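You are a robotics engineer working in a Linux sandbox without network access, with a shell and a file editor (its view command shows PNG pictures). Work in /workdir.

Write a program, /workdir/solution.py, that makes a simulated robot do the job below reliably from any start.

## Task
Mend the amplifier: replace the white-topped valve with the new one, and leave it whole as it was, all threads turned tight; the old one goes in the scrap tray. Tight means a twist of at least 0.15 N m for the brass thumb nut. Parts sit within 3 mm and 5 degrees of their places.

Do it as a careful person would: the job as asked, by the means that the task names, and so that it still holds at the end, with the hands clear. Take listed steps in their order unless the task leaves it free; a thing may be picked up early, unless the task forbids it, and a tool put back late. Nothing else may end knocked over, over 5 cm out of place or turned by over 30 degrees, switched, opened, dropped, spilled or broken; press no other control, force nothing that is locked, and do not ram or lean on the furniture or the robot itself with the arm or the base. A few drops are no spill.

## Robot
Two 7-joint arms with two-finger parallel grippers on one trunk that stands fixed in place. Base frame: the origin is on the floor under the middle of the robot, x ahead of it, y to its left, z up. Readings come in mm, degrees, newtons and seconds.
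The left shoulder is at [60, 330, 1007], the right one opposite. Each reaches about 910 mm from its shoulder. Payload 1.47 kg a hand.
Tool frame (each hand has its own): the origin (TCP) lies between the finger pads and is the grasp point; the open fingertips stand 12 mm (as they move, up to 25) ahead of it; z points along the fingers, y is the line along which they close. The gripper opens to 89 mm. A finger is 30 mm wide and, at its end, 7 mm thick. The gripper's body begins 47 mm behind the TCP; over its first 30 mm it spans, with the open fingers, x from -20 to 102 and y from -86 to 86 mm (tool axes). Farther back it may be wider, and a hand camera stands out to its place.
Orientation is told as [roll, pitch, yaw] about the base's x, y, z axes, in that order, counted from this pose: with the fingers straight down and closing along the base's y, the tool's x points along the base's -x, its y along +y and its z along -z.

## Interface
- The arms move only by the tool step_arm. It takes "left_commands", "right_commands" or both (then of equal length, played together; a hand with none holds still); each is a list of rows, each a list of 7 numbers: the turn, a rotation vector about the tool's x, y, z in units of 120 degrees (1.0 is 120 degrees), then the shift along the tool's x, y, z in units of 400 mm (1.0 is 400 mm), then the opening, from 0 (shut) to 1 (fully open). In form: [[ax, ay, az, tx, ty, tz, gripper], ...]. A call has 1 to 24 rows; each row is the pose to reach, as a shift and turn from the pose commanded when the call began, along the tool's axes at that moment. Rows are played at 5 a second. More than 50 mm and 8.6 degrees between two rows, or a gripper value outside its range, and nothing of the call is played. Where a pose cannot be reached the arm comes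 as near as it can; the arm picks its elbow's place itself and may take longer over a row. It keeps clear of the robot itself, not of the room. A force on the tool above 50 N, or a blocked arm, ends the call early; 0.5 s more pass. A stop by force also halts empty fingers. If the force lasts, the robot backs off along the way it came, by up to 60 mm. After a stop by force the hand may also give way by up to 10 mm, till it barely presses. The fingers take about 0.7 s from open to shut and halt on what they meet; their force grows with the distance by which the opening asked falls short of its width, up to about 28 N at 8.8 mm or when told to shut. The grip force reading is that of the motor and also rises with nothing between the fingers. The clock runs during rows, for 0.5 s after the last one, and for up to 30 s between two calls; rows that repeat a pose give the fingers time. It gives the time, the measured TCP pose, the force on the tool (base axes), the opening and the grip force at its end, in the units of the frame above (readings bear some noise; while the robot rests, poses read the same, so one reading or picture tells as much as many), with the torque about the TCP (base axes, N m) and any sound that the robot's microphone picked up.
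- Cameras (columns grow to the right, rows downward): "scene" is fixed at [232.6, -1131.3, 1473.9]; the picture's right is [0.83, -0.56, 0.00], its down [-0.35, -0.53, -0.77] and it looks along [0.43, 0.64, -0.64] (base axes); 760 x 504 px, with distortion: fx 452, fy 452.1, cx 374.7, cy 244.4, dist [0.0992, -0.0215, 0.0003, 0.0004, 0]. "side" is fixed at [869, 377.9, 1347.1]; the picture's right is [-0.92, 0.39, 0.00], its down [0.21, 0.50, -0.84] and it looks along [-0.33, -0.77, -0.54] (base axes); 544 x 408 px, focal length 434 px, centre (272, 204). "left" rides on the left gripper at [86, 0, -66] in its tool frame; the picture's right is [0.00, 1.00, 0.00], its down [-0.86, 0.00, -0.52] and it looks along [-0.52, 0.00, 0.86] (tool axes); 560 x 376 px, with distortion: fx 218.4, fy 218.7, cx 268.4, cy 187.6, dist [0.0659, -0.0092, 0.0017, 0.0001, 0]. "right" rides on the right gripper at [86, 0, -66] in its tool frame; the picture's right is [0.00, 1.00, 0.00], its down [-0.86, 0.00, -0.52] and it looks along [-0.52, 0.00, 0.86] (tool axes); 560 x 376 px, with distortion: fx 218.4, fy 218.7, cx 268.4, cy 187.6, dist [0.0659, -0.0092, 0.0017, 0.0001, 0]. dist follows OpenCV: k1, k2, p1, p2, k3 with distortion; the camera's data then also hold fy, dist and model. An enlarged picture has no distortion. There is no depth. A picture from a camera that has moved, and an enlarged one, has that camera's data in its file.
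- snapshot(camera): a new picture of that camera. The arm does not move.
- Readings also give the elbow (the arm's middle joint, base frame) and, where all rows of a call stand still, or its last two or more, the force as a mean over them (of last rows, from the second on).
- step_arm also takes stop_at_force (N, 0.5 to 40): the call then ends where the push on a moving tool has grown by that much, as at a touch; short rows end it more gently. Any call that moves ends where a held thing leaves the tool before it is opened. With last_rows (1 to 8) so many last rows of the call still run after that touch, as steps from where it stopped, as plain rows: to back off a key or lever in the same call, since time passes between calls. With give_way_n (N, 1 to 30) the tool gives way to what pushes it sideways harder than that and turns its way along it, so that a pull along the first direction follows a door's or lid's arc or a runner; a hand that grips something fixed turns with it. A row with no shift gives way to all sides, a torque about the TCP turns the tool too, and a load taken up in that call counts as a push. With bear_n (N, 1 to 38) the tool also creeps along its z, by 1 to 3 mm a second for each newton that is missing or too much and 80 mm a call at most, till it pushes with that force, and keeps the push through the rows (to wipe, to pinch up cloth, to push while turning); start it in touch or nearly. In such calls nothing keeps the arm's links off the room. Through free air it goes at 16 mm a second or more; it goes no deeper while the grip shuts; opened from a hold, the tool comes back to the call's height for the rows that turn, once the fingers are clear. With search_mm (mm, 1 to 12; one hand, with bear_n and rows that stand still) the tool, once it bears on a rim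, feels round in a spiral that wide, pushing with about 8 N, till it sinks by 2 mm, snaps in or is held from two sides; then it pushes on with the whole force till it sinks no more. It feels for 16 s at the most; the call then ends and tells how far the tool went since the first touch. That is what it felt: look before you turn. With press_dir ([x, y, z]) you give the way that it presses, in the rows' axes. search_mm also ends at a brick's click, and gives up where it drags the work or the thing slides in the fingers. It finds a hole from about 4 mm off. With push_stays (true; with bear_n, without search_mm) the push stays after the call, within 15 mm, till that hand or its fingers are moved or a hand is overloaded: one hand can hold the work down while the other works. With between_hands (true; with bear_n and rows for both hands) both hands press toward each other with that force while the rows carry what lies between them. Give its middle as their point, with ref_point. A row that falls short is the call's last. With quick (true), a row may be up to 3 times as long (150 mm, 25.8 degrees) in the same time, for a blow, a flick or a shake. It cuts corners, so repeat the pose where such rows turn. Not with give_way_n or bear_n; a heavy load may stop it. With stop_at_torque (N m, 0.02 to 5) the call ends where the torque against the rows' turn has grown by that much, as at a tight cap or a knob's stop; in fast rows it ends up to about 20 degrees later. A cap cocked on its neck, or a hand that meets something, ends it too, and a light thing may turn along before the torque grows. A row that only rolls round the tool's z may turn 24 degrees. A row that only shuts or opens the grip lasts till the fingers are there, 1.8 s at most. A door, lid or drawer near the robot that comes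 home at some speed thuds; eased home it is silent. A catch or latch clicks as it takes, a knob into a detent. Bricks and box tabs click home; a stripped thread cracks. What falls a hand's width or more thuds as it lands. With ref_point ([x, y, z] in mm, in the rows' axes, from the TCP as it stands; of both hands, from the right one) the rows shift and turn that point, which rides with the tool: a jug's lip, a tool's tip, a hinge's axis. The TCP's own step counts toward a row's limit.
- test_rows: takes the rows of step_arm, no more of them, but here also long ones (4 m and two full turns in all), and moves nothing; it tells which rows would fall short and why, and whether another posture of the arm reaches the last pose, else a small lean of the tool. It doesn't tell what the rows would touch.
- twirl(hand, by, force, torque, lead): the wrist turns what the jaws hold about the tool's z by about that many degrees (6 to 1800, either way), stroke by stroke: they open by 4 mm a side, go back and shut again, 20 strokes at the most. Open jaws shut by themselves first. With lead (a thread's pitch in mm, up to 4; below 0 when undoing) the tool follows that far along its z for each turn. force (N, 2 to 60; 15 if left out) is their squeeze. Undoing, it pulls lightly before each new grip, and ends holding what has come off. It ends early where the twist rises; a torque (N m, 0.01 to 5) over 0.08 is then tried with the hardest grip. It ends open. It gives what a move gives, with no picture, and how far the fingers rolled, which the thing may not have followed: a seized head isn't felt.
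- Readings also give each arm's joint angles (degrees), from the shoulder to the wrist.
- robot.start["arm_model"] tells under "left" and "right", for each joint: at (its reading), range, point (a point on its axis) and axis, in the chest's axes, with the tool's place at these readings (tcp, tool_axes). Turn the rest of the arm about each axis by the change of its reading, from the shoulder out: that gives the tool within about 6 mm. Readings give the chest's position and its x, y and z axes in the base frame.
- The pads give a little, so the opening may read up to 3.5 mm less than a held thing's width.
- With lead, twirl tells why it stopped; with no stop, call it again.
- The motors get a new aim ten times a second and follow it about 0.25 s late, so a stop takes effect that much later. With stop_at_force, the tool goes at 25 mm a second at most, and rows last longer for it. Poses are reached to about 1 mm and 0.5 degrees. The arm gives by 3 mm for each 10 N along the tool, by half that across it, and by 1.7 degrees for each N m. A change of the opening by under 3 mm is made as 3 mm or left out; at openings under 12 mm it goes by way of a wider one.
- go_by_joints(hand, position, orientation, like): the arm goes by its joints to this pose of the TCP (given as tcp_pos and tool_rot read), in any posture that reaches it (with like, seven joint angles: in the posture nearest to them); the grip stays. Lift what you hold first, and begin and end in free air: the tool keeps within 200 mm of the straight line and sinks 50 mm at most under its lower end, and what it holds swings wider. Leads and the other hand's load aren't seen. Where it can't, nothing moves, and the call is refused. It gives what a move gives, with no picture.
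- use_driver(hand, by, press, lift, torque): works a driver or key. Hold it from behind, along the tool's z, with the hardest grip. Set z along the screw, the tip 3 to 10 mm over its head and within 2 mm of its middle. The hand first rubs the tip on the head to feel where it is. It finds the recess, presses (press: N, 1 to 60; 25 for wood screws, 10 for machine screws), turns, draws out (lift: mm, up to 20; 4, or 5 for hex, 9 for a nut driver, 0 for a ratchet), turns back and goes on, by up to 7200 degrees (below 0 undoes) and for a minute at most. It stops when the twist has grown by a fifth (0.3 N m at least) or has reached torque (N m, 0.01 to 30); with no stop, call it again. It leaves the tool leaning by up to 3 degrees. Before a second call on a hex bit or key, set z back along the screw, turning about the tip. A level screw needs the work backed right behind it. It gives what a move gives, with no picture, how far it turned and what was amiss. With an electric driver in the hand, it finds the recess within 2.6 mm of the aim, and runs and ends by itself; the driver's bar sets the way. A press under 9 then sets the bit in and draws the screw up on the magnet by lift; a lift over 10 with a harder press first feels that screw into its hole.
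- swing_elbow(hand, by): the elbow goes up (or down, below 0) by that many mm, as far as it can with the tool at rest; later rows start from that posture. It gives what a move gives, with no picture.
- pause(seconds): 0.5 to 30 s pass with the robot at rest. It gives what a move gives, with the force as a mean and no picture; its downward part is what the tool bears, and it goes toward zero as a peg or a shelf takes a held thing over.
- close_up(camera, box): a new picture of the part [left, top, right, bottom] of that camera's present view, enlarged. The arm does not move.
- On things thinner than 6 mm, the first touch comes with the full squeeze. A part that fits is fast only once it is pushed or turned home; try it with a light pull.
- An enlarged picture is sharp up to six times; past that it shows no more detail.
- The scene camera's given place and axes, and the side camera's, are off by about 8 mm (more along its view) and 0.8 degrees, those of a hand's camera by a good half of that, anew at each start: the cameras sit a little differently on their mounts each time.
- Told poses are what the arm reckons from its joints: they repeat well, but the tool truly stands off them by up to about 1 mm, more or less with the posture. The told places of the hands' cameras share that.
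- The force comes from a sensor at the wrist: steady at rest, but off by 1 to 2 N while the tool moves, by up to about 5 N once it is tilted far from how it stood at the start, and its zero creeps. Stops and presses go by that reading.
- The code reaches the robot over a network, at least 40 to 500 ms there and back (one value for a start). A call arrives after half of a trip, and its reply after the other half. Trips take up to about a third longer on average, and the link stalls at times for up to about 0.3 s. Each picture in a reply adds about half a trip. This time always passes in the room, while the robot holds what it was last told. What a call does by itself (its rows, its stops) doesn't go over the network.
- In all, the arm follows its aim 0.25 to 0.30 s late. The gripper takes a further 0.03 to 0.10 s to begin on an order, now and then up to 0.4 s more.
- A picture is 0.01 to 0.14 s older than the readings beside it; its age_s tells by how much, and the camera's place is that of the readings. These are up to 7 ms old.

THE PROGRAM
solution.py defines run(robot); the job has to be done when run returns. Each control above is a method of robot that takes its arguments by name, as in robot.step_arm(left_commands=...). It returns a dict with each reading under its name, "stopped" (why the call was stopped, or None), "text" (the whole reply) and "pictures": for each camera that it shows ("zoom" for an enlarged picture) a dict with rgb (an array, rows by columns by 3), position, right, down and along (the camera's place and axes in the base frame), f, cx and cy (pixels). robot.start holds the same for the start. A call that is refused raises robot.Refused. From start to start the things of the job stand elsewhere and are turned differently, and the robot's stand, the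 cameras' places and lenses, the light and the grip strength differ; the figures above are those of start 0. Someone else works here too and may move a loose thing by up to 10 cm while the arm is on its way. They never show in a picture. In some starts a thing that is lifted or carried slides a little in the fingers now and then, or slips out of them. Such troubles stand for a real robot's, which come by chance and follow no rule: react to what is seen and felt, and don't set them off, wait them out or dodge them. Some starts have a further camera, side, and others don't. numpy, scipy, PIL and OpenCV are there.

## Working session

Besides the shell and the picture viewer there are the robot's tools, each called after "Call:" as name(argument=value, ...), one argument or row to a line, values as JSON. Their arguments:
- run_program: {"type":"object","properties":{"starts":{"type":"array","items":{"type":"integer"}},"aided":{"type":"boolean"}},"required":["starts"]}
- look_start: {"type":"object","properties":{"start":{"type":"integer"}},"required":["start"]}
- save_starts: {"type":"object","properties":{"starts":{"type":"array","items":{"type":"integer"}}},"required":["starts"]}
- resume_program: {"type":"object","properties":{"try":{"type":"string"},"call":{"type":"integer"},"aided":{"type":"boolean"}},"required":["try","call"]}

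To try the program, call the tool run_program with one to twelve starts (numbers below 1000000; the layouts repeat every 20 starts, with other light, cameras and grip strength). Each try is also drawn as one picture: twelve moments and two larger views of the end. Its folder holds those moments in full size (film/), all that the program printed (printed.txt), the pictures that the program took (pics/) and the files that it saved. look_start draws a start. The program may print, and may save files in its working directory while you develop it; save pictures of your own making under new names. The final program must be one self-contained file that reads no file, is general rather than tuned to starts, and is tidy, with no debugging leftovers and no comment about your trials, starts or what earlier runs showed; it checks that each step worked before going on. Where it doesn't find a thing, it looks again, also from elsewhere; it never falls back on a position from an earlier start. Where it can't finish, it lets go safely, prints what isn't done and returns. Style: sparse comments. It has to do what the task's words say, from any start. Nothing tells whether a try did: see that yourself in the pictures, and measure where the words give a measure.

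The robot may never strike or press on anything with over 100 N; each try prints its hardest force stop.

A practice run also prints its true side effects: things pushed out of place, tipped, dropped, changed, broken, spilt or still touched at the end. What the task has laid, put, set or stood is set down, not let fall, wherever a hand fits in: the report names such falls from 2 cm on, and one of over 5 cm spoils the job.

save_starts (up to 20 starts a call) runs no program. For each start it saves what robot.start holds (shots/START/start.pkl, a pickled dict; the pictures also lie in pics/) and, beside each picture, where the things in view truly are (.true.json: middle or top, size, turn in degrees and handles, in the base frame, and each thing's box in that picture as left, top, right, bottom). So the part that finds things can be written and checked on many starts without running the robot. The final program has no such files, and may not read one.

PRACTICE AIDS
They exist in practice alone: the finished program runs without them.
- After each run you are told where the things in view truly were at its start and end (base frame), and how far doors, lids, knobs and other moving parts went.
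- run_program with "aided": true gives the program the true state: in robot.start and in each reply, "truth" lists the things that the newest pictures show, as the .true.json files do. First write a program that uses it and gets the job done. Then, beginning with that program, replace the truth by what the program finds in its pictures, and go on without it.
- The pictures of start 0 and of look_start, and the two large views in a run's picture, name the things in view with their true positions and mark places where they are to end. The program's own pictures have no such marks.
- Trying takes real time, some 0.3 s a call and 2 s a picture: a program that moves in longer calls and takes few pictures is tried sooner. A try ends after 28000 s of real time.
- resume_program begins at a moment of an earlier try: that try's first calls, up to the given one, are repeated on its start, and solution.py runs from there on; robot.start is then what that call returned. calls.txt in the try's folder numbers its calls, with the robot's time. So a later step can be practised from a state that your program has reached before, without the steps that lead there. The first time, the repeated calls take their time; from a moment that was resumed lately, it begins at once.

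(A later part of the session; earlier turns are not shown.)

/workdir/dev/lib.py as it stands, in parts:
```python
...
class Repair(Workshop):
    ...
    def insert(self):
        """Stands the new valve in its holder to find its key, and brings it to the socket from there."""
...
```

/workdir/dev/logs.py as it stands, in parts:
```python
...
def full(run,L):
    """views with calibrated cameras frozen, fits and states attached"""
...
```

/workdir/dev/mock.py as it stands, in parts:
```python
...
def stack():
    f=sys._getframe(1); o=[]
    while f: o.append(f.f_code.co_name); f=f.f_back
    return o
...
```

Call:
run_program(
  starts=[108,109,110,111,112,113,114,115],
  aided=true,
)

```text
start 108: the program ran to its end; ended at 2373 s after 692 calls; force stops 0; side effects: modular yellow b was pushed out of place; picture: runs/037_start108/film.png
truly, at the start (base frame, mm): valve power amplifier middle [672.0, -141.0, 821.0], turned -110.0 degrees; retaining bar middle [634.0, -127.0, 884.0], turned -110.0 degrees; valve middle [647.0, -93.0, 840.0], turned -110.0 degrees; valve middle [528.0, -462.0, 755.0], turned 44.0 degrees; brass thumb nut middle [662.0, -50.0, 897.0], turned -110.0 degrees; brass thumb nut middle [607.0, -204.0, 897.0], turned -110.0 degrees; white-topped valve middle [622.0, -161.0, 840.0], turned -110.0 degrees; poweramp scrap top [656.0, 310.0, 744.0], turned -69.0 degrees
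truly, at the end (base frame, mm): valve power amplifier middle [672.0, -141.0, 821.0], turned -110.0 degrees; retaining bar middle [635.0, -127.0, 884.0], turned -110.0 degrees; valve middle [646.0, -93.0, 840.0], turned -110.0 degrees; valve middle [622.0, -161.0, 840.0], turned -110.0 degrees; brass thumb nut middle [692.0, -73.0, 796.0], turned -3.0 degrees; brass thumb nut middle [607.0, -204.0, 897.0], turned 39.0 degrees; white-topped valve middle [656.0, 313.0, 759.0], turned 133.0 degrees; poweramp scrap top [656.0, 310.0, 744.0], turned -69.0 degrees; yellow mini plug middle [758.0, -599.0, 754.0], turned -90.0 degrees; yellow mini plug middle [743.0, -631.0, 754.0], turned -100.0 degrees; green mini plug middle [794.0, -568.0, 754.0], turned -90.0 degrees; green mini plug middle [788.0, -531.0, 754.0], turned -92.0 degrees; red mini plug middle [794.0, -672.0, 754.0], turned -90.0 degrees; yellow synth cable middle [860.0, -632.0, 751.0]; red mini plug middle [794.0, -708.0, 754.0], turned -90.0 degrees; purple mini plug middle [794.0, -742.0, 754.0], turned -90.0 degrees
truly, parts that move: power amplifier level knob turns from 0 (shut) to 270 (open) degrees: 100 at the start, 100 to 100 on the way, 100 at the end; power amplifier presence knob turns from 0 (shut) to 270 (open) degrees: 100 at the start, 100 to 100 on the way, 100 at the end
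Setback: the second nut slipped out of the fingers
Setback: the second nut is no longer in its place
DROP tighten the second nut -72 -> ([4.0, -70.0, 56.0], 180) ([151.0, -202.0, 6.0], 0)
Setback: the second nut slipped out of the fingers
Setback: the second nut is no longer in its place
Setback: the second nut is no longer in its place
Setback: the fingers met something beside the second nut
Not done: tighten the second nut
Setback: the fingers met something beside the second nut
Setback: the second nut is no longer in its place
Setback: the second nut is no longer in its place
Setback: the second nut is no longer in its place
Setback: the second nut is no longer in its place
Setback: the second nut needs another grip
Not done: tighten the nuts

start 109: the program ran to its end; ended at 878 s after 380 calls; force stops 0; side effects: none; picture: runs/037_start109/film.png
truly, at the start (base frame, mm): valve power amplifier middle [579.0, -430.0, 821.0], turned -115.0 degrees; retaining bar middle [543.0, -413.0, 884.0], turned -115.0 degrees; valve middle [558.0, -381.0, 840.0], turned -115.0 degrees; valve middle [458.0, -657.0, 755.0], turned 140.0 degrees; brass thumb nut middle [578.0, -339.0, 897.0], turned -115.0 degrees; brass thumb nut middle [508.0, -487.0, 897.0], turned -115.0 degrees; white-topped valve middle [528.0, -446.0, 840.0], turned -115.0 degrees; poweramp scrap top [893.0, -92.0, 744.0], turned -124.0 degrees; power amplifier presence knob middle [446.0, -497.0, 771.0], turned to 100.0 degrees (shut 0.0, open 270.0); power amplifier level knob middle [465.0, -456.0, 771.0], turned to 100.0 degrees (shut 0.0, open 270.0); valve holder middle [362.0, -575.0, 752.0], turned -107.0 degrees
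truly, at the end (base frame, mm): valve power amplifier middle [579.0, -430.0, 821.0], turned -115.0 degrees; retaining bar middle [544.0, -413.0, 884.0], turned -115.0 degrees; valve middle [558.0, -381.0, 840.0], turned -115.0 degrees; valve middle [527.0, -445.0, 840.0], turned -116.0 degrees; brass thumb nut middle [578.0, -339.0, 897.0], turned 45.0 degrees; brass thumb nut middle [508.0, -487.0, 897.0], turned 148.0 degrees; white-topped valve middle [893.0, -92.0, 759.0], turned 78.0 degrees; poweramp scrap top [893.0, -92.0, 744.0], turned -124.0 degrees; power amplifier presence knob middle [446.0, -497.0, 771.0], turned to 100.0 degrees (shut 0.0, open 270.0); power amplifier level knob middle [465.0, -456.0, 771.0], turned to 100.0 degrees (shut 0.0, open 270.0); valve holder middle [362.0, -575.0, 752.0], turned -107.0 degrees
truly, parts that move: power amplifier presence knob turns from 0 (shut) to 270 (open) degrees: 100 at the start, 100 to 100 on the way, 100 at the end; power amplifier level knob turns from 0 (shut) to 270 (open) degrees: 100 at the start, 100 to 100 on the way, 100 at the end
DROP take off the first nut 113 -> ([40.0, -81.0, 157.0], 0) ([0.0, 118.0, 56.0], 0)
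Setback: the first nut slipped out of the fingers
Setback: the first nut could not be laid on the bench
Setback: the first nut could not be laid on the bench
Setback: the first nut could not be laid on the bench
Setback: the first nut could not be laid on the bench
Setback: the first nut could not be laid on the bench
Not done: take off the first nut
Setback: the bar is no longer in its place
done, calls 380

start 110: the program ran to its end; ended at 1428 s after 460 calls; force stops 0; side effects: none; picture: runs/037_start110/film.png
truly, at the start (base frame, mm): valve power amplifier middle [732.0, -383.0, 821.0], turned -75.0 degrees; retaining bar middle [694.0, -393.0, 884.0], turned -75.0 degrees; valve middle [684.0, -359.0, 840.0], turned -75.0 degrees; valve middle [647.0, -676.0, 761.0], turned 128.0 degrees; brass thumb nut middle [672.0, -314.0, 897.0], turned -75.0 degrees; brass thumb nut middle [716.0, -473.0, 897.0], turned -75.0 degrees; white-topped valve middle [703.0, -428.0, 840.0], turned -75.0 degrees; poweramp scrap top [647.0, 64.0, 744.0], turned -81.0 degrees; scrap tray middle [647.0, 64.0, 755.0], turned -81.0 degrees
truly, at the end (base frame, mm): valve power amplifier middle [732.0, -383.0, 821.0], turned -75.0 degrees; retaining bar middle [693.0, -394.0, 884.0], turned -74.0 degrees; valve middle [684.0, -359.0, 840.0], turned -75.0 degrees; valve middle [703.0, -428.0, 840.0], turned -75.0 degrees; brass thumb nut middle [686.0, -305.0, 799.0], turned 120.0 degrees; brass thumb nut middle [716.0, -473.0, 897.0], turned 65.0 degrees; white-topped valve middle [653.0, 59.0, 759.0], turned 62.0 degrees; poweramp scrap top [647.0, 64.0, 744.0], turned -81.0 degrees; power amplifier level knob middle [663.0, -477.0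, 771.0], turned to 100.0 degrees (shut 0.0, open 270.0); power amplifier presence knob middle [675.0, -520.0, 771.0], turned to 100.0 degrees (shut 0.0, open 270.0); valve holder middle [692.0, -664.0, 752.0], turned -85.0 degrees; amplifier leaflet middle [1016.0, -402.0, 873.0], turned -84.0 degrees; green mini plug middle [844.0, -782.0, 754.0], turned -90.0 degrees; green mini plug middle [844.0, -818.0, 754.0], turned -90.0 degrees
truly, parts that move: power amplifier level knob turns from 0 (shut) to 270 (open) degrees: 100 at the start, 100 to 100 on the way, 100 at the end; power amplifier presence knob turns from 0 (shut) to 270 (open) degrees: 100 at the start, 100 to 100 on the way, 100 at the end
DROP take off the second nut -107 -> ([25.0, -87.0, 59.0], 32) ([-14.0, -331.0, 6.0], 0)
Setback: the second nut slipped out of the fingers
Setback: the second nut is no longer in its place
Setback: the second nut is no longer in its place
Setback: the second nut is no longer in its place
Setback: the second nut could not be laid on the bench
Setback: the second nut could not be laid on the bench
Not done: take off the second nut
Setback: the second nut could not be laid on the bench
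Setback: the second nut could not be laid on the bench
Setback: the second nut could not be laid on the bench
Setback: the second nut could not be laid on the bench
Setback: the second nut could not be laid on the bench
Setback: the second nut could not be laid on the bench
Not done: have the second nut at hand
Setback: the second nut could not be laid on the bench
Setback: the second nut could not be laid on the bench
Setback: the second nut could not be laid on the bench
Setback: the second nut could not be laid on the bench
Setback: the second nut could not be laid on the bench
Setback: the second nut could not be laid on the bench
Not done: tighten the second nut
Setback: the second nut could not be laid on the bench
Setback: the second nut could not be laid on the bench
Setback: the second nut could not be laid on the bench
Setback: the second nut could not be laid on the bench
Setback: the second nut could not be laid on the bench
Setback: the second nut could not be laid on the bench
Not done: tighten the nuts

start 111: the program ran to its end; ended at 1204 s after 469 calls; force stops 0; side effects: none; picture: runs/037_start111/film.png
truly, at the start (base frame, mm): valve power amplifier middle [678.0, 70.0, 821.0], turned -48.0 degrees; retaining bar middle [648.0, 43.0, 884.0], turned -48.0 degrees; valve middle [624.0, 70.0, 840.0], turned -48.0 degrees; valve middle [531.0, -218.0, 755.0], turned 7.0 degrees; brass thumb nut middle [594.0, 105.0, 897.0], turned -48.0 degrees; brass thumb nut middle [703.0, -18.0, 897.0], turned -48.0 degrees; white-topped valve middle [672.0, 16.0, 840.0], turned -48.0 degrees; poweramp scrap top [643.0, 464.0, 744.0], turned -61.0 degrees
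truly, at the end (base frame, mm): valve power amplifier middle [678.0, 70.0, 821.0], turned -48.0 degrees; retaining bar middle [649.0, 44.0, 884.0], turned -49.0 degrees; valve middle [624.0, 70.0, 840.0], turned -48.0 degrees; valve middle [672.0, 16.0, 840.0], turned -48.0 degrees; brass thumb nut middle [616.0, 143.0, 799.0], turned 126.0 degrees; brass thumb nut middle [702.0, -18.0, 897.0], turned -17.0 degrees; white-topped valve middle [643.0, 472.0, 759.0], turned -26.0 degrees; poweramp scrap top [643.0, 464.0, 744.0], turned -61.0 degrees; power amplifier level knob middle [657.0, -45.0, 771.0], turned to 100.0 degrees (shut 0.0, open 270.0); power amplifier presence knob middle [687.0, -79.0, 771.0], turned to 100.0 degrees (shut 0.0, open 270.0); valve holder middle [641.0, -208.0, 752.0], turned -115.0 degrees; amplifier leaflet middle [960.0, 132.0, 873.0], turned -90.0 degrees
truly, parts that move: power amplifier level knob turns from 0 (shut) to 270 (open) degrees: 100 at the start, 100 to 100 on the way, 100 at the end; power amplifier presence knob turns from 0 (shut) to 270 (open) degrees: 100 at the start, 100 to 100 on the way, 100 at the end
DROP tighten the second nut -95 -> ([-1.0, -96.0, 59.0], 27) ([173.0, 50.0, 6.0], 0)
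Setback: the second nut slipped out of the fingers
Setback: the second nut needs another grip
Setback: the second nut could not be laid on the bench
Setback: the second nut could not be laid on the bench
Setback: the second nut could not be laid on the bench
Setback: the second nut could not be laid on the bench
Not done: tighten the second nut
Setback: the second nut could not be laid on the bench
Setback: the second nut could not be laid on the bench
Setback: the second nut could not be laid on the bench
Setback: the second nut could not be laid on the bench
Setback: the second nut could not be laid on the bench
Setback: the second nut could not be laid on the bench
Not done: tighten the nuts

start 112: the program ran to its end; ended at 888 s after 428 calls; force stops 0; side effects: none; picture: runs/037_start112/film.png
truly, at the start (base frame, mm): valve power amplifier middle [705.0, 185.0, 821.0], turned -66.0 degrees; retaining bar middle [668.0, 169.0, 884.0], turned -66.0 degrees; valve middle [654.0, 202.0, 840.0], turned -66.0 degrees; valve middle [554.0, -137.0, 755.0], turned -6.0 degrees; brass thumb nut middle [635.0, 244.0, 897.0], turned -66.0 degrees; brass thumb nut middle [702.0, 94.0, 897.0], turned -66.0 degrees; white-topped valve middle [683.0, 136.0, 840.0], turned -66.0 degrees; poweramp scrap top [657.0, 496.0, 744.0], turned -123.0 degrees; power amplifier level knob middle [650.0, 82.0, 771.0], turned to 100.0 degrees (shut 0.0, open 270.0); power amplifier presence knob middle [669.0, 41.0, 771.0], turned to 100.0 degrees (shut 0.0, open 270.0); valve holder middle [682.0, -152.0, 752.0], turned -65.0 degrees
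truly, at the end (base frame, mm): valve power amplifier middle [705.0, 185.0, 821.0], turned -66.0 degrees; retaining bar middle [668.0, 169.0, 884.0], turned -66.0 degrees; valve middle [654.0, 202.0, 840.0], turned -66.0 degrees; valve middle [683.0, 136.0, 840.0], turned -66.0 degrees; brass thumb nut middle [635.0, 244.0, 897.0], turned -157.0 degrees; brass thumb nut middle [702.0, 94.0, 897.0], turned -172.0 degrees; white-topped valve middle [665.0, 494.0, 759.0], turned -150.0 degrees; poweramp scrap top [657.0, 496.0, 744.0], turned -123.0 degrees
truly, parts that move: power amplifier level knob turns from 0 (shut) to 270 (open) degrees: 100 at the start, 100 to 100 on the way, 100 at the end; power amplifier presence knob turns from 0 (shut) to 270 (open) degrees: 100 at the start, 100 to 100 on the way, 100 at the end
DROP take off the second nut -86 -> ([4.0, -86.0, 56.0], 0) ([149.0, 180.0, 6.0], 0)
Setback: the second nut slipped out of the fingers
Setback: the second nut could not be laid on the bench
Setback: the second nut could not be laid on the bench
Setback: the second nut could not be laid on the bench
Setback: the second nut could not be laid on the bench
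Setback: the second nut could not be laid on the bench
Not done: take off the second nut
Setback: the fingers met something beside the second nut
done, calls 428

start 113: the program ran to its end; ended at 753 s after 340 calls; force stops 0; side effects: none; picture: runs/037_start113/film.png
truly, at the start (base frame, mm): valve power amplifier middle [702.0, -179.0, 821.0], turned -90.0 degrees; retaining bar middle [662.0, -179.0, 884.0], turned -90.0 degrees; valve middle [661.0, -143.0, 840.0], turned -90.0 degrees; valve middle [792.0, -463.0, 755.0], turned 130.0 degrees; brass thumb nut middle [661.0, -97.0, 897.0], turned -90.0 degrees; brass thumb nut middle [662.0, -261.0, 897.0], turned -90.0 degrees; white-topped valve middle [662.0, -215.0, 840.0], turned -90.0 degrees; poweramp scrap top [700.0, 252.0, 744.0], turned -93.0 degrees; power amplifier level knob middle [610.0, -251.0, 771.0], turned to 100.0 degrees (shut 0.0, open 270.0); power amplifier presence knob middle [610.0, -296.0, 771.0], turned to 100.0 degrees (shut 0.0, open 270.0)
truly, at the end (base frame, mm): valve power amplifier middle [701.0, -179.0, 821.0], turned -90.0 degrees; retaining bar middle [662.0, -179.0, 884.0], turned -90.0 degrees; valve middle [661.0, -143.0, 840.0], turned -90.0 degrees; valve middle [661.0, -215.0, 840.0], turned -90.0 degrees; brass thumb nut middle [661.0, -97.0, 897.0], turned 56.0 degrees; brass thumb nut middle [697.0, -100.0, 796.0], turned -63.0 degrees; white-topped valve middle [701.0, 255.0, 759.0], turned 110.0 degrees; poweramp scrap top [700.0, 252.0, 744.0], turned -93.0 degrees; power amplifier level knob middle [610.0, -251.0, 771.0], turned to 100.0 degrees (shut 0.0, open 270.0); power amplifier presence knob middle [610.0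, -296.0, 771.0], turned to 100.0 degrees (shut 0.0, open 270.0); amplifier leaflet middle [1027.0, -132.0, 873.0], turned -95.0 degrees; valve holder middle [725.0, -389.0, 752.0], turned -84.0 degrees
truly, parts that move: power amplifier level knob turns from 0 (shut) to 270 (open) degrees: 100 at the start, 100 to 100 on the way, 100 at the end; power amplifier presence knob turns from 0 (shut) to 270 (open) degrees: 100 at the start, 100 to 100 on the way, 100 at the end
DROP take off the first nut -77 -> ([39.0, -81.0, 157.0], 0) ([3.0, -78.0, 56.0], 0)
Setback: the first nut slipped out of the fingers
Setback: the first nut could not be laid on the bench
Setback: the first nut could not be laid on the bench
Setback: the first nut could not be laid on the bench
Setback: the first nut could not be laid on the bench
Setback: the first nut could not be laid on the bench
Not done: take off the first nut
Setback: the first nut could not be laid on the bench
Setback: the first nut could not be laid on the bench
Setback: the first nut could not be laid on the bench
Setback: the first nut could not be laid on the bench
Setback: the first nut could not be laid on the bench
Setback: the first nut could not be laid on the bench
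Not done: have the first nut at hand
Setback: the first nut could not be laid on the bench
Setback: the first nut could not be laid on the bench
Setback: the first nut could not be laid on the bench
Setback: the first nut could not be laid on the bench
Setback: the first nut could not be laid on the bench
Setback: the first nut could not be laid on the bench
Not done: tighten the nuts

start 114: the program ran to its end; ended at 1394 s after 588 calls; force stops 0; side effects: none; picture: runs/037_start114/film.png
truly, at the start (base frame, mm): valve power amplifier middle [664.0, 334.0, 821.0], turned -44.0 degrees; retaining bar middle [637.0, 305.0, 884.0], turned -44.0 degrees; valve middle [611.0, 330.0, 840.0], turned -44.0 degrees; valve middle [690.0, 33.0, 755.0], turned 41.0 degrees; brass thumb nut middle [578.0, 362.0, 897.0], turned -44.0 degrees; brass thumb nut middle [696.0, 248.0, 897.0], turned -44.0 degrees; white-topped valve middle [663.0, 280.0, 840.0], turned -44.0 degrees; poweramp scrap top [292.0, 564.0, 744.0], turned -41.0 degrees; scrap tray middle [292.0, 564.0, 755.0], turned -41.0 degrees
truly, at the end (base frame, mm): valve power amplifier middle [664.0, 334.0, 821.0], turned -44.0 degrees; retaining bar middle [638.0, 305.0, 884.0], turned -44.0 degrees; valve middle [611.0, 330.0, 840.0], turned -44.0 degrees; valve middle [662.0, 280.0, 840.0], turned -44.0 degrees; brass thumb nut middle [578.0, 362.0, 897.0], turned -138.0 degrees; brass thumb nut middle [696.0, 248.0, 897.0], turned 57.0 degrees; white-topped valve middle [289.0, 549.0, 759.0], turned 144.0 degrees; poweramp scrap top [292.0, 564.0, 744.0], turned -41.0 degrees; scrap tray middle [292.0, 564.0, 755.0], turned -41.0 degrees
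truly, parts that move: power amplifier level knob turns from 0 (shut) to 270 (open) degrees: 100 at the start, 100 to 100 on the way, 100 at the end; power amplifier presence knob turns from 0 (shut) to 270 (open) degrees: 100 at the start, 100 to 100 on the way, 100 at the end
DROP tighten the nuts 116 -> ([40.0, -81.0, 157.0], 0) ([4.0, 95.0, 56.0], 180)
Setback: the first nut slipped out of the fingers
Setback: the bar is no longer in its place
done, calls 588

start 115: the program ran to its end; ended at 1048 s after 423 calls; force stops 0; side effects: none; picture: runs/037_start115/film.png
truly, at the start (base frame, mm): valve power amplifier middle [693.0, -189.0, 821.0], turned -58.0 degrees; retaining bar middle [659.0, -210.0, 884.0], turned -58.0 degrees; valve middle [640.0, -179.0, 840.0], turned -58.0 degrees; valve middle [644.0, -405.0, 755.0], turned -93.0 degrees; brass thumb nut middle [616.0, -140.0, 897.0], turned -58.0 degrees; brass thumb nut middle [702.0, -280.0, 897.0], turned -58.0 degrees; white-topped valve middle [677.0, -240.0, 840.0], turned -58.0 degrees; poweramp scrap top [654.0, 204.0, 744.0], turned -118.0 degrees
truly, at the end (base frame, mm): valve power amplifier middle [693.0, -189.0, 821.0], turned -58.0 degrees; retaining bar middle [675.0, -195.0, 877.0], turned -41.0 degrees; valve middle [641.0, -178.0, 840.0], turned -58.0 degrees; valve middle [677.0, -241.0, 840.0], turned -60.0 degrees; brass thumb nut middle [635.0, -99.0, 801.0], turned -41.0 degrees; brass thumb nut middle [705.0, -299.0, 796.0], turned 164.0 degrees; white-topped valve middle [664.0, 208.0, 759.0], turned -82.0 degrees; poweramp scrap top [654.0, 204.0, 744.0], turned -118.0 degrees; power amplifier presence knob middle [675.0, -337.0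, 771.0], turned to 100.0 degrees (shut 0.0, open 270.0); power amplifier level knob middle [652.0, -298.0, 771.0], turned to 100.0 degrees (shut 0.0, open 270.0); valve holder middle [626.0, -526.0, 752.0], turned -75.0 degrees; amplifier leaflet middle [968.0, -253.0, 873.0], turned -87.0 degrees; green mini plug middle [794.0, -632.0, 754.0], turned -90.0 degrees; green mini plug middle [794.0, -668.0, 754.0], turned -90.0 degrees; green synth cable middle [905.0, -650.0, 751.0]; yellow mini plug middle [794.0, -702.0, 754.0], turned -90.0 degrees
truly, parts that move: power amplifier level knob turns from 0 (shut) to 270 (open) degrees: 100 at the start, 100 to 100 on the way, 100 at the end; power amplifier presence knob turns from 0 (shut) to 270 (open) degrees: 100 at the start, 100 to 100 on the way, 100 at the end
Setback: the second nut slipped out of the fingers
Setback: the second nut could not be laid on the bench
Setback: the second nut could not be laid on the bench
Setback: the second nut could not be laid on the bench
Setback: the second nut could not be laid on the bench
Setback: the second nut could not be laid on the bench
Not done: take off the second nut
Setback: the second nut could not be laid on the bench
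Setback: the second nut could not be laid on the bench
Setback: the second nut could not be laid on the bench
Setback: the second nut could not be laid on the bench
Setback: the second nut could not be laid on the bench
Setback: the second nut could not be laid on the bench
Not done: have the second nut at hand
Setback: the second nut could not be laid on the bench
Setback: the second nut could not be laid on the bench
Setback: the second nut could not be laid on the bench
Setback: the second nut could not be laid on the bench
Setback: the second nut could not be laid on the bench
Setback: the second nut could not be laid on the bench
Not done: tighten the second nut
DROP tighten the nuts 110 -> ([-2.0, -109.0, 62.0], 90) ([49.0, 99.0, 56.0], 180)
Setback: the first nut slipped out of the fingers
Setback: the bar is no longer in its place
Setback: the bar is no longer in its place
Setback: the first nut needs another grip
Setback: the first nut is no longer in its place
Setback: the first nut is no longer in its place
Not done: tighten the nuts
```

```bash
cd /workdir; f() { sed -E 's/ T \[[^]]*\]//; s/<genexpr>//' | cut -c1-${1:-190}; }; grep -n "" runs/037_start108/trace.txt | grep "# \|stopped" | grep -v "regrip\|twist\|route\|wrench\|undo" | sed -n '22,130p' | f 170
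```

```text
113:# fit second nut reach 7 sup 0.79 moved [-0.4  1.2  0. ] err [-0.1  1.5 -0.5] yaw -34.0/-110.0 tilt 0.0/0 0.2s
153:# held second nut err [ 1.  -1.5 -0.5] yaw -134.8/56.0 tilt 0.1/0
155:148 368 step_ r lay<store<unscrew [580.4 19.8 766.5] [0.1 0.0 -44.8] F [0.2 0.3 0.1] o 23.5 {'_force': 3} stopped in row 7 (right hand): force
158:# let go ('second nut', 'err [ 0.  -1.   0.5] yaw 90.0/56.0 tilt 0.0/0')
159:# fit second nut reach 20 sup 0.93 moved [0.7 1.1 0. ] err [0.7 0.1 0.5] yaw 90.0/56.0 tilt 0.0/0 0.2s
160:# ===== take off the bar
166:# fit bar reach 7 sup 0.84 moved [ 0.6 -1.   0. ] err [ 0.8 -0.9  0. ] yaw -110.0/-110.0 tilt 0.0/0 0.6s
173:# held bar err [-0.1 -0.2  3.4] yaw -134.8/-135.0 tilt 0.2/0
175:164 404 step_ r lay<store<take_off_bar [700.7 -499.7 769.8] [0.0 0.1 -134.6] F [0.4 0.1 0.5] o 38.9 {'_force': 3} stopped in row 5 (right hand): force
178:# let go ('bar', 'err [-1.  0.  0.] yaw -135.0/-135.0 tilt 0.0/0')
179:# fit bar reach 20 sup 0.76 moved [ 0.5 -0.5  0. ] err [-0.5 -0.5  0. ] yaw -135.0/-135.0 tilt 0.0/0 0.5s
180:# ===== put the old valve in the scrap tray
186:# fit old valve reach 7 sup 0.72 moved [-0.3  0.5  0. ] err [-0.5  0.9  0. ] yaw -5.0/-110.0 tilt 0.2/0 0.1s
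194:# fit scrap tray reach 7 sup 0.73 moved [-2.  -0.4  0. ] err [-2.7  0.1  0. ] yaw -159.9/-69.0 tilt 0.0/0 0.4s
197:# held old valve err [0.1 1.3 2.9] yaw -40.0/-154.0 tilt 61.8/56
198:# held old valve err [0.1 1.3 2.9] yaw -40.0/-154.0 tilt 61.8/56
200:184 438 step_ l lay<scrap [642.4 297.2 803.1] [-0.2 -32.0 50.3] F [0.2 -0.5 0.9] o 28.4 {'_force': 3} stopped in row 5 (left hand): force
203:# let go ('old valve', 'err [-2.7 -2.9  0.3] yaw 140.1/133.0 tilt 91.3/91')
204:# fit old valve reach 20 sup 0.92 moved [1.9 3.2 0.1] err [-0.9  0.3  0.4] yaw 140.1/133.0 tilt 91.3/91 0.6s
205:# ===== have the first nut at hand
206:# ===== have the second nut at hand
207:# ===== plug in the new valve
211:# fit new valve reach 7 sup 0.91 moved [-1.  -0.3  0. ] err [-0.9 -1.  -0.2] yaw 86.7/-162.0 tilt 0.3/0 0.2s
212:# stripe None False err [-0.9 -1.  -0.2] yaw 86.7/-162.0 tilt 0.3/0
217:# fit new valve reach 7 sup 0.99 moved [0.2 0.3 0. ] err [-0.7 -0.7 -0.2] yaw 86.7/-162.0 tilt 0.1/0 0.1s
218:# stripe None False err [-0.7 -0.7 -0.2] yaw 86.7/-162.0 tilt 0.1/0
222:# fit new valve reach 7 sup 0.88 moved [ 0.4 -0.9  0. ] err [-0.3 -1.6 -0.2] yaw 86.7/-162.0 tilt 0.7/0 0.2s
223:# stripe 114.1565769637973 -159.11553846463886 err [-0.3 -1.6 -0.2] yaw 86.7/-162.0 tilt 0.7/0
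225:# fit new valve reach 7 sup 0.96 moved [ 1.1 -0.3  0. ] err [ 0.9 -1.9 -0.2] yaw -159.1/-162.0 tilt 0.7/0 0.2s
226:# stripe -2.9103262316814096 -162.02113581301978 err [ 0.9 -1.9 -0.2] yaw -159.1/-162.0 tilt 0.7/0
231:# fit new valve reach 7 sup 0.93 moved [-0.8  0.2  0. ] err [ 0.  -1.7 -0.2] yaw -162.0/-162.0 tilt 0.7/0 0.1s
239:# fit socket reach 7 sup 0.97 moved [ 1.2 -1.2  0. ]  0.1s
241:# held new valve err [ 0.4 -1.2 -0. ] yaw -110.1/-110.0 tilt 0.1/1
244:217 497 step_ r glide<touch<press_home<insert<plug_in [622.9 -162.0 883.3] [-0.3 -0.1 -74.3] F [-0.5 0.0 0.0] o 28.4 {'_force': 4} stopped in row 7 (right hand): forc
250:# let go ('socket', '') ('new valve', 'err [ 1.  -0.9  0. ] yaw -110.0/-109.0 tilt 0.0/1')
254:# fit new valve reach 7 sup 0.97 moved [-2.1 -0.4  0. ] err [-1.1 -1.3  0. ] yaw -110.0/-109.0 tilt 0.5/1 0.2s
255:# stripe 0.38713858814313085 -109.64563234617003 err [-1.1 -1.3  0. ] yaw -110.0/-109.0 tilt 0.5/1
256:# ===== put the bar back
261:# fit bar reach 7 sup 0.78 moved [-0.  0.  0.] err [-0.6 -0.5  0. ] yaw -135.0/-135.0 tilt 0.0/0 0.5s
268:# fit amplifier reach 7 sup 0.88 moved [0. 0. 0.] err [-0.3  0.5  0. ] yaw -110.0/-110.0 tilt 0.0/0 0.7s
270:# held bar err [-0.1 -1.3  3.3] yaw -110.1/-110.0 tilt 0.3/0
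273:241 544 step_ r glide<touch<seat<refit_bar [634.9 -127.6 908.0] [0.1 0.2 -109.9] F [-0.7 0.2 1.8] o 38.9 {'_force': 4} stopped in row 9 (right hand): force
276:# let go ('bar', 'err [-0.2 -0.9  0. ] yaw -110.0/-110.0 tilt 0.0/0')
277:# fit bar reach 3 sup 0.84 moved [0.7 0.5 0. ] err [ 0.4 -0.4  0. ] yaw -110.4/-110.0 tilt 0.0/0 0.2s
278:# ===== tighten the second nut
285:# fit second nut reach 7 sup 0.93 moved [0.2 0.  0. ] err [0.9 0.1 0.5] yaw -120.0/56.0 tilt 0.0/0 0.2s
289:253 564 step_ r lift<lift<pick<fetch<screw_on<fasten [580.7 20.5 812.0] [0.0 0.0 -30.2] F [0.0 0.3 0.2] o 0.0 {'_force': 22} stopped in row 5 (right hand): the held t
290:# SETBACK the second nut slipped out of the fingers
302:# fit second nut reach 14 sup 0.60 moved [-13.  -20.5  11.7] err [ -30.5 -209.9   48.7] yaw 162.0/60.0 tilt 90.0/0 18.3s
303:# fit second nut reach 3 sup 0.60 moved [-0.1  0.   0. ] err [ -30.6 -209.8   48.7] yaw 162.0/60.0 tilt 90.0/0 0.2s
312:# fit second nut reach 7 sup 0.36 moved [ 2.9 -4.1  2.8] err [ -27.8 -214.    51.3] yaw 76.9/60.0 tilt 91.0/0 0.4s
313:# SETBACK the second nut is no longer in its place
320:# fit second nut reach 14 sup 0.94 moved [1.5 4.3 0. ] err [1.4 0.1 0.5] yaw 90.0/60.0 tilt 0.0/0 0.1s
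321:# fit second nut reach 3 sup 0.94 moved [-0.  0.  0.] err [1.4 0.1 0.5] yaw 90.0/60.0 tilt 0.0/0 0.1s
329:# fit second nut reach 7 sup 0.95 moved [-0.1 -0.1  0. ] err [1.3 0.1 0.5] yaw -135.0/60.0 tilt 0.0/0 0.2s
339:# DROP tighten the second nut -72 -> ([4.0, -70.0, 56.0], 180) ([151.0, -202.0, 6.0], 0)
340:# SETBACK the second nut slipped out of the fingers
350:# fit second nut reach 14 sup 0.62 moved [ 1.7  2.3 12.4] err [ 102.7 -569.8  -45.6] yaw 24.1/-3.0 tilt 107.5/180 14.6s
351:# fit second nut reach 3 sup 0.63 moved [ 0.2 -0.2 -2.8] err [ 102.9 -569.8  -47.9] yaw 30.5/-3.0 tilt 103.2/180 0.4s
356:316 765 step_ r drag<store<screw_on<fasten<<lambda> [791.6 -642.2 787.0] [0.0 36.0 179.9] F [0.4 -0.3 2.2] o 0.0 {'_force': 3} stopped in row 5 (right hand): force
360:# fit second nut reach 14 sup 0.03 moved [-10.1  -5.   -8.6] err [  21.4 -559.1  -54.9] yaw 54.0/-3.0 tilt 90.0/180 21.2s
361:# fit second nut reach 3 sup 0.03 moved [ 0. -0.  0.] err [  21.3 -559.2  -54.9] yaw 54.0/-3.0 tilt 90.0/180 0.4s
363:# fit second nut reach 14 sup 0.14 moved [ 21.7 -20.4   0. ] err [  39.5 -567.8  -54.9] yaw 162.0/-3.0 tilt 90.0/180 19.2s
364:# fit second nut reach 3 sup 0.14 moved [ 0.6 -2.8  0. ] err [  39.7 -570.5  -54.9] yaw 162.0/-3.0 tilt 90.0/180 0.2s
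369:# fit second nut reach 14 sup 0.70 moved [-6.5  7.9  9.9] err [ 103.5 -528.6  -44.3] yaw -26.2/-3.0 tilt 74.2/180 20.4s
370:# fit second nut reach 3 sup 0.71 moved [ 1.1 -0.4 -2.4] err [ 104.7 -529.   -46.7] yaw -27.3/-3.0 tilt 75.1/180 0.7s
376:333 866 step_ r drag<store<screw_on<fasten<<lambda> [800.2 -604.0 786.6] [0.0 22.1 160.1] F [0.4 0.3 1.3] o 0.0 {'_force': 3} stopped in row 5 (right hand): force
380:# fit second nut reach 14 sup 0.42 moved [16.1 -7.1 17. ] err [  35.6 -530.   -35.1] yaw 90.5/-3.0 tilt 123.7/180 20.6s
381:# fit second nut reach 3 sup 0.43 moved [ 1.6 -1.1 -0.3] err [  38.  -530.7  -36.3] yaw 90.2/-3.0 tilt 133.9/180 1.0s
384:# fit second nut reach 14 sup 0.16 moved [  8.2 -13.4  -1.1] err [  49.2 -536.7  -32.6] yaw -162.0/-3.0 tilt 90.0/180 19.6s
385:# fit second nut reach 3 sup 0.16 moved [-0.1 -0.2  0. ] err [  49.2 -536.9  -32.6] yaw -162.0/-3.0 tilt 90.0/180 0.3s
389:# fit second nut reach 14 sup 0.38 moved [-3.   9.2 11.7] err [  78.2 -526.6  -44.3] yaw -18.0/-3.0 tilt 90.0/180 17.3s
390:# fit second nut reach 3 sup 0.41 moved [ 0.8 -0.   0. ] err [  78.9 -526.6  -44.3] yaw -18.0/-3.0 tilt 90.0/180 0.2s
394:# fit second nut reach 14 sup 0.86 moved [ 2.5 -2.  -1.4] err [  81.1 -527.7  -42.4] yaw -16.9/-3.0 tilt 59.5/180 17.2s
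395:# fit second nut reach 3 sup 0.85 moved [ 0.4 -0.3 -0.7] err [  81.4 -528.   -43. ] yaw -17.0/-3.0 tilt 59.7/180 0.5s
400:# fit second nut reach 7 sup 0.29 moved [-2.  -3.5 -3.9] err [  78.9 -530.7  -45.9] yaw 29.7/-3.0 tilt 48.4/180 0.7s
401:# SETBACK the second nut is no longer in its place
406:# fit second nut reach 14 sup 0.63 moved [-13.4   6.    8.3] err [ 102.8 -460.   -44.5] yaw -15.8/-3.0 tilt 60.3/180 16.7s
407:# fit second nut reach 3 sup 0.63 moved [-0.   0.1  0.5] err [ 102.8 -459.8  -43.9] yaw -15.5/-3.0 tilt 59.5/180 0.8s
412:# fit second nut reach 7 sup 0.38 moved [-1.9  5.9 -0.1] err [ 101.2 -454.6  -45.7] yaw 22.6/-3.0 tilt 75.7/180 0.8s
413:# SETBACK the second nut is no longer in its place
418:# fit second nut reach 14 sup 0.62 moved [ 2.2 -5.5 18.1] err [  82.7 -529.8  -40.5] yaw 18.7/-3.0 tilt 114.4/180 17.0s
419:# fit second nut reach 3 sup 0.60 moved [ 0.1 -0.2 -0.2] err [  82.8 -530.   -40.8] yaw 18.5/-3.0 tilt 114.7/180 0.9s
425:# fit second nut reach 7 sup 0.62 moved [-3.7  3.5  2. ] err [  79.2 -526.3  -38.5] yaw 20.2/-3.0 tilt 111.9/180 1.0s
427:376 1082 step_ r glide<take<pick<store<screw_on<fasten [769.1 -585.3 776.9] [-11.8 56.6 84.5] F [-0.5 -1.8 0.2] o 34.0 {'_force': 6} stopped in row 2 (right hand): fo
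428:# SETBACK the fingers met something beside the second nut
429:# ===== tighten the nuts
438:# fit first nut reach 7 sup 0.95 moved [ 0.1 -0.1  0. ] err [ 1.7 -0.9  0.5] yaw -150.0/27.0 tilt 0.0/0 0.1s
445:# fit amplifier reach 7 sup 0.75 moved [0. 0. 0.] err [-0.3  0.5  0. ] yaw -110.0/-110.0 tilt 0.0/0 0.6s
446:# held first nut err [0.9 0.  0.6] yaw -110.1/68.0 tilt 0.1/1
449:393 1117 step_ r glide<touch<seat<screw_on<fasten<<lambda> [606.6 -203.3 926.9] [-0.1 0.0 -20.2] F [1.0 -0.1 0.3] o 23.2 {'_force': 4} stopped in row 5 (right hand): 
450:394 1123 step_ r press<seat<screw_on<fasten<<lambda> [607.8 -204.7 921.9] [-0.5 -0.5 -20.4] F [0.8 -0.2 1.0] o 22.7 {'bear_n': 6, 'rch_mm': 3} the right tool went sin
483:# let go ('first nut', 'err [-0.2  0.9 -0.5] yaw -110.0/39.0 tilt 0.0/0')
487:# fit second nut reach 14 sup 0.62 moved [ 5.4 -7.8 18. ] err [ 168.6 -401.6 -142.3] yaw 18.8/39.0 tilt 120.7/0 16.2s
488:# fit second nut reach 3 sup 0.63 moved [-0.4  0.8  0.7] err [ 168.1 -400.7 -141.4] yaw 20.1/39.0 tilt 118.3/0 0.5s
494:# fit second nut reach 7 sup 0.62 moved [-3.3  4.3  1.7] err [ 164.6 -396.2 -139.4] yaw 21.7/39.0 tilt 115.2/0 0.9s
496:438 1243 step_ r glide<take<pick<store<screw_on<fasten [767.8 -585.0 776.2] [-14.2 59.8 84.4] F [-0.7 -2.1 0.1] o 34.3 {'_force': 6} stopped in row 2 (right hand): fo
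497:# SETBACK the fingers met something beside the second nut
504:# fit second nut reach 14 sup 0.63 moved [-10.4   5.8   3. ] err [ 177.  -436.1 -151.2] yaw -18.2/39.0 tilt 64.0/0 11.5s
505:# fit second nut reach 3 sup 0.63 moved [ 0.1 -1.4 -1.6] err [ 177.1 -437.4 -152.5] yaw -16.9/39.0 tilt 60.9/0 0.4s
511:451 1284 step_ r drag<store<screw_on<fasten<<lambda> [786.9 -645.0 786.2] [-0.2 22.0 160.0] F [0.1 0.1 1.3] o 0.0 {'_force': 3} stopped in row 4 (right hand): force
515:# fit second nut reach 14 sup 0.02 moved [ 6.5 14.  -1.6] err [  97.9 -419.7 -157.2] yaw -54.0/39.0 tilt 90.0/0 11.9s
516:# fit second nut reach 3 sup 0.03 moved [-1.2  0.3  0. ] err [  96.7 -419.2 -157.2] yaw -54.0/39.0 tilt 90.0/0 0.2s
518:# fit second nut reach 14 sup 0.28 moved [4.1 9.9 0. ] err [ 106.4 -401.5 -157.2] yaw -162.0/39.0 tilt 90.0/0 10.4s
519:# fit second nut reach 3 sup 0.28 moved [-0.1  0.   0. ] err [ 106.3 -401.5 -157.2] yaw -162.0/39.0 tilt 90.0/0 0.1s
524:# fit second nut reach 14 sup 0.52 moved [-5.3 11.9 11.7] err [ 189.5 -325.4 -145.3] yaw 18.0/39.0 tilt 90.0/0 12.1s
525:# fit second nut reach 3 sup 0.52 moved [-0.1  0.   0. ] err [ 189.5 -325.3 -145.3] yaw 18.0/39.0 tilt 90.0/0 0.2s
528:# fit second nut reach 14 sup 0.81 moved [-0.7 -3.7 -2.4] err [ 188.1 -327.4 -143.3] yaw -16.9/39.0 tilt 47.9/0 12.4s
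529:# fit second nut reach 3 sup 0.81 moved [-0.   0.2  0.1] err [ 188.2 -327.3 -143.2] yaw -17.0/39.0 tilt 48.3/0 0.5s
```

```bash
cd /workdir && sed -n '290,303p;340,351p' runs/037_start108/trace.txt | cut -c1-110; python - <<'EOF'
import sys; sys.path.insert(0,'dev')
from logs import *; import lib as L; from lib import *
V=full('037_start108',L)
print([(v.n,v.kind,v.stack[1:4]) for v in V if 253<v.n<335])
EOF
```

```text
# SETBACK the second nut slipped out of the fingers
254 565 step_ r set_jaws<recover [580.8 20.6 812.0] [0.0 0.0 -30.2] F [0.1 0.2 0.1] T [-0.04 0.01 0.01] o 34.0
255 567 step_ r glide<recover [580.7 20.6 842.2] [0.0 0.0 -30.1] F [0.3 0.3 -0.1] T [-0.06 0.04 0.0] o 34.0 {'
256 569 step_ r glide<travel<park<switch<lookouts [530.6 69.8 842.5] [0.0 0.0 -30.1] F [0.2 0.3 0.1] T [-0.04 
257 572 go_by r travel<park<switch<lookouts<search<find [315.1 -466.1 1157.4] [0.2 0.1 151.6] F [0.2 0.2 0.0] 
258 576 go_by l travel<<genexpr><face<lookouts<search [546.4 381.1 1015.1] [-11.1 26.0 176.0] F [-0.3 -1.1 1.0
259 578 go_by l travel<<genexpr><face<lookouts<search [494.5 79.5 913.6] [-5.7 50.7 135.5] F [-0.4 -1.1 0.5] T
261 581 go_by l travel<park<switch<use<glances [545.4 382.9 1015.0] [-12.1 25.6 175.7] F [-0.4 -1.5 0.8] T [0.
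262 583 go_by l travel<park<switch<use<glances [315.6 466.6 1157.0] [0.1 0.3 -151.8] F [-0.2 -0.7 -0.1] T [0.1
263 587 go_by r travel<<genexpr><face<glances<recognise [563.8 -240.5 1023.9] [-25.5 26.9 160.6] F [0.4 -0.5 2
264 589 go_by r travel<<genexpr><face<glances<recognise [496.6 -169.0 926.4] [-26.0 54.9 149.8] F [0.1 -1.4 2.
265 591 step_ r glide<travel<<genexpr><face<glances<recognis [496.5 -169.0 816.5] [-25.8 54.9 149.7] F [0.1 -1
# fit second nut reach 14 sup 0.60 moved [-13.  -20.5  11.7] err [ -30.5 -209.9   48.7] yaw 162.0/60.0 tilt 90
# fit second nut reach 3 sup 0.60 moved [-0.1  0.   0. ] err [ -30.6 -209.8   48.7] yaw 162.0/60.0 tilt 90.0/0
# SETBACK the second nut slipped out of the fingers
298 688 step_ r set_jaws<recover [693.1 -71.9 928.5] [0.0 0.3 103.9] F [0.1 0.4 0.2] T [-0.07 0.01 0.0] o 34.0
299 690 step_ r glide<recover [692.8 -72.1 958.9] [0.0 0.3 103.9] F [0.2 0.4 0.0] T [-0.08 0.02 0.0] o 34.0 {'
300 692 step_ r glide<arch<travel<<genexpr><face<lookouts [654.9 -101.4 963.1] [-10.5 13.3 88.3] F [-0.2 0.2 0
302 699 go_by r travel<<genexpr><face<lookouts<search<find [669.9 12.3 955.9] [14.4 4.5 -113.0] F [0.2 0.0 0.5
304 706 go_by r travel<<genexpr><face<lookouts<search<find [689.4 -162.3 975.6] [-5.1 1.7 100.6] F [0.2 0.4 0.
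306 712 go_by r travel<<genexpr><face<lookouts<search<find [700.8 -55.0 1060.6] [1.9 21.2 -146.9] F [0.3 0.2 1
308 723 go_by r travel<park<switch<use<glances<recognise [315.6 -465.9 1157.1] [-0.2 0.5 152.1] F [-0.2 0.8 -0
310 739 go_by r travel<<genexpr><face<glances<recognise<sear [756.1 -660.5 835.5] [20.4 22.6 -124.3] F [-0.1 -
311 741 step_ r glide<travel<<genexpr><face<glances<recognis [755.5 -660.9 800.2] [20.5 22.5 -124.4] F [0.3 0.
# fit second nut reach 14 sup 0.62 moved [ 1.7  2.3 12.4] err [ 102.7 -569.8  -45.6] yaw 24.1/-3.0 tilt 107.5/
# fit second nut reach 3 sup 0.63 moved [ 0.2 -0.2 -2.8] err [ 102.9 -569.8  -47.9] yaw 30.5/-3.0 tilt 103.2/1
[(260, 'left', ['lookouts', 'search', 'find']), (266, 'zoom', ['glances', 'recognise', 'search']), (273, 'zoom', ['inspect', 'take', 'pick']), (277, 'right', ['lookouts', 'search', 'find']), (281, 'zoom', ['glances', 'recognise', 'search']), (287, 'zoom', ['inspect', 'take', 'pick']), (297, 'scene', ['pick', 'fetch', 'screw_on']), (301, 'right', ['lookouts', 'search', 'find']), (303, 'right', ['lookouts', 'search', 'find']), (305, 'right', ['lookouts', 'search', 'find']), (307, 'right', ['lookouts', 'search', 'find']), (309, 'scene', ['search', 'find', 'need']), (312, 'zoom', ['glances', 'recognise', 'search']), (320, 'zoom', ['glances', 'recognise', 'drag']), (322, 'zoom', ['glances', 'recognise', 'drag']), (324, 'right', ['lookouts', 'search', 'find']), (328, 'zoom', ['glances', 'recognise', 'search'])]
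```

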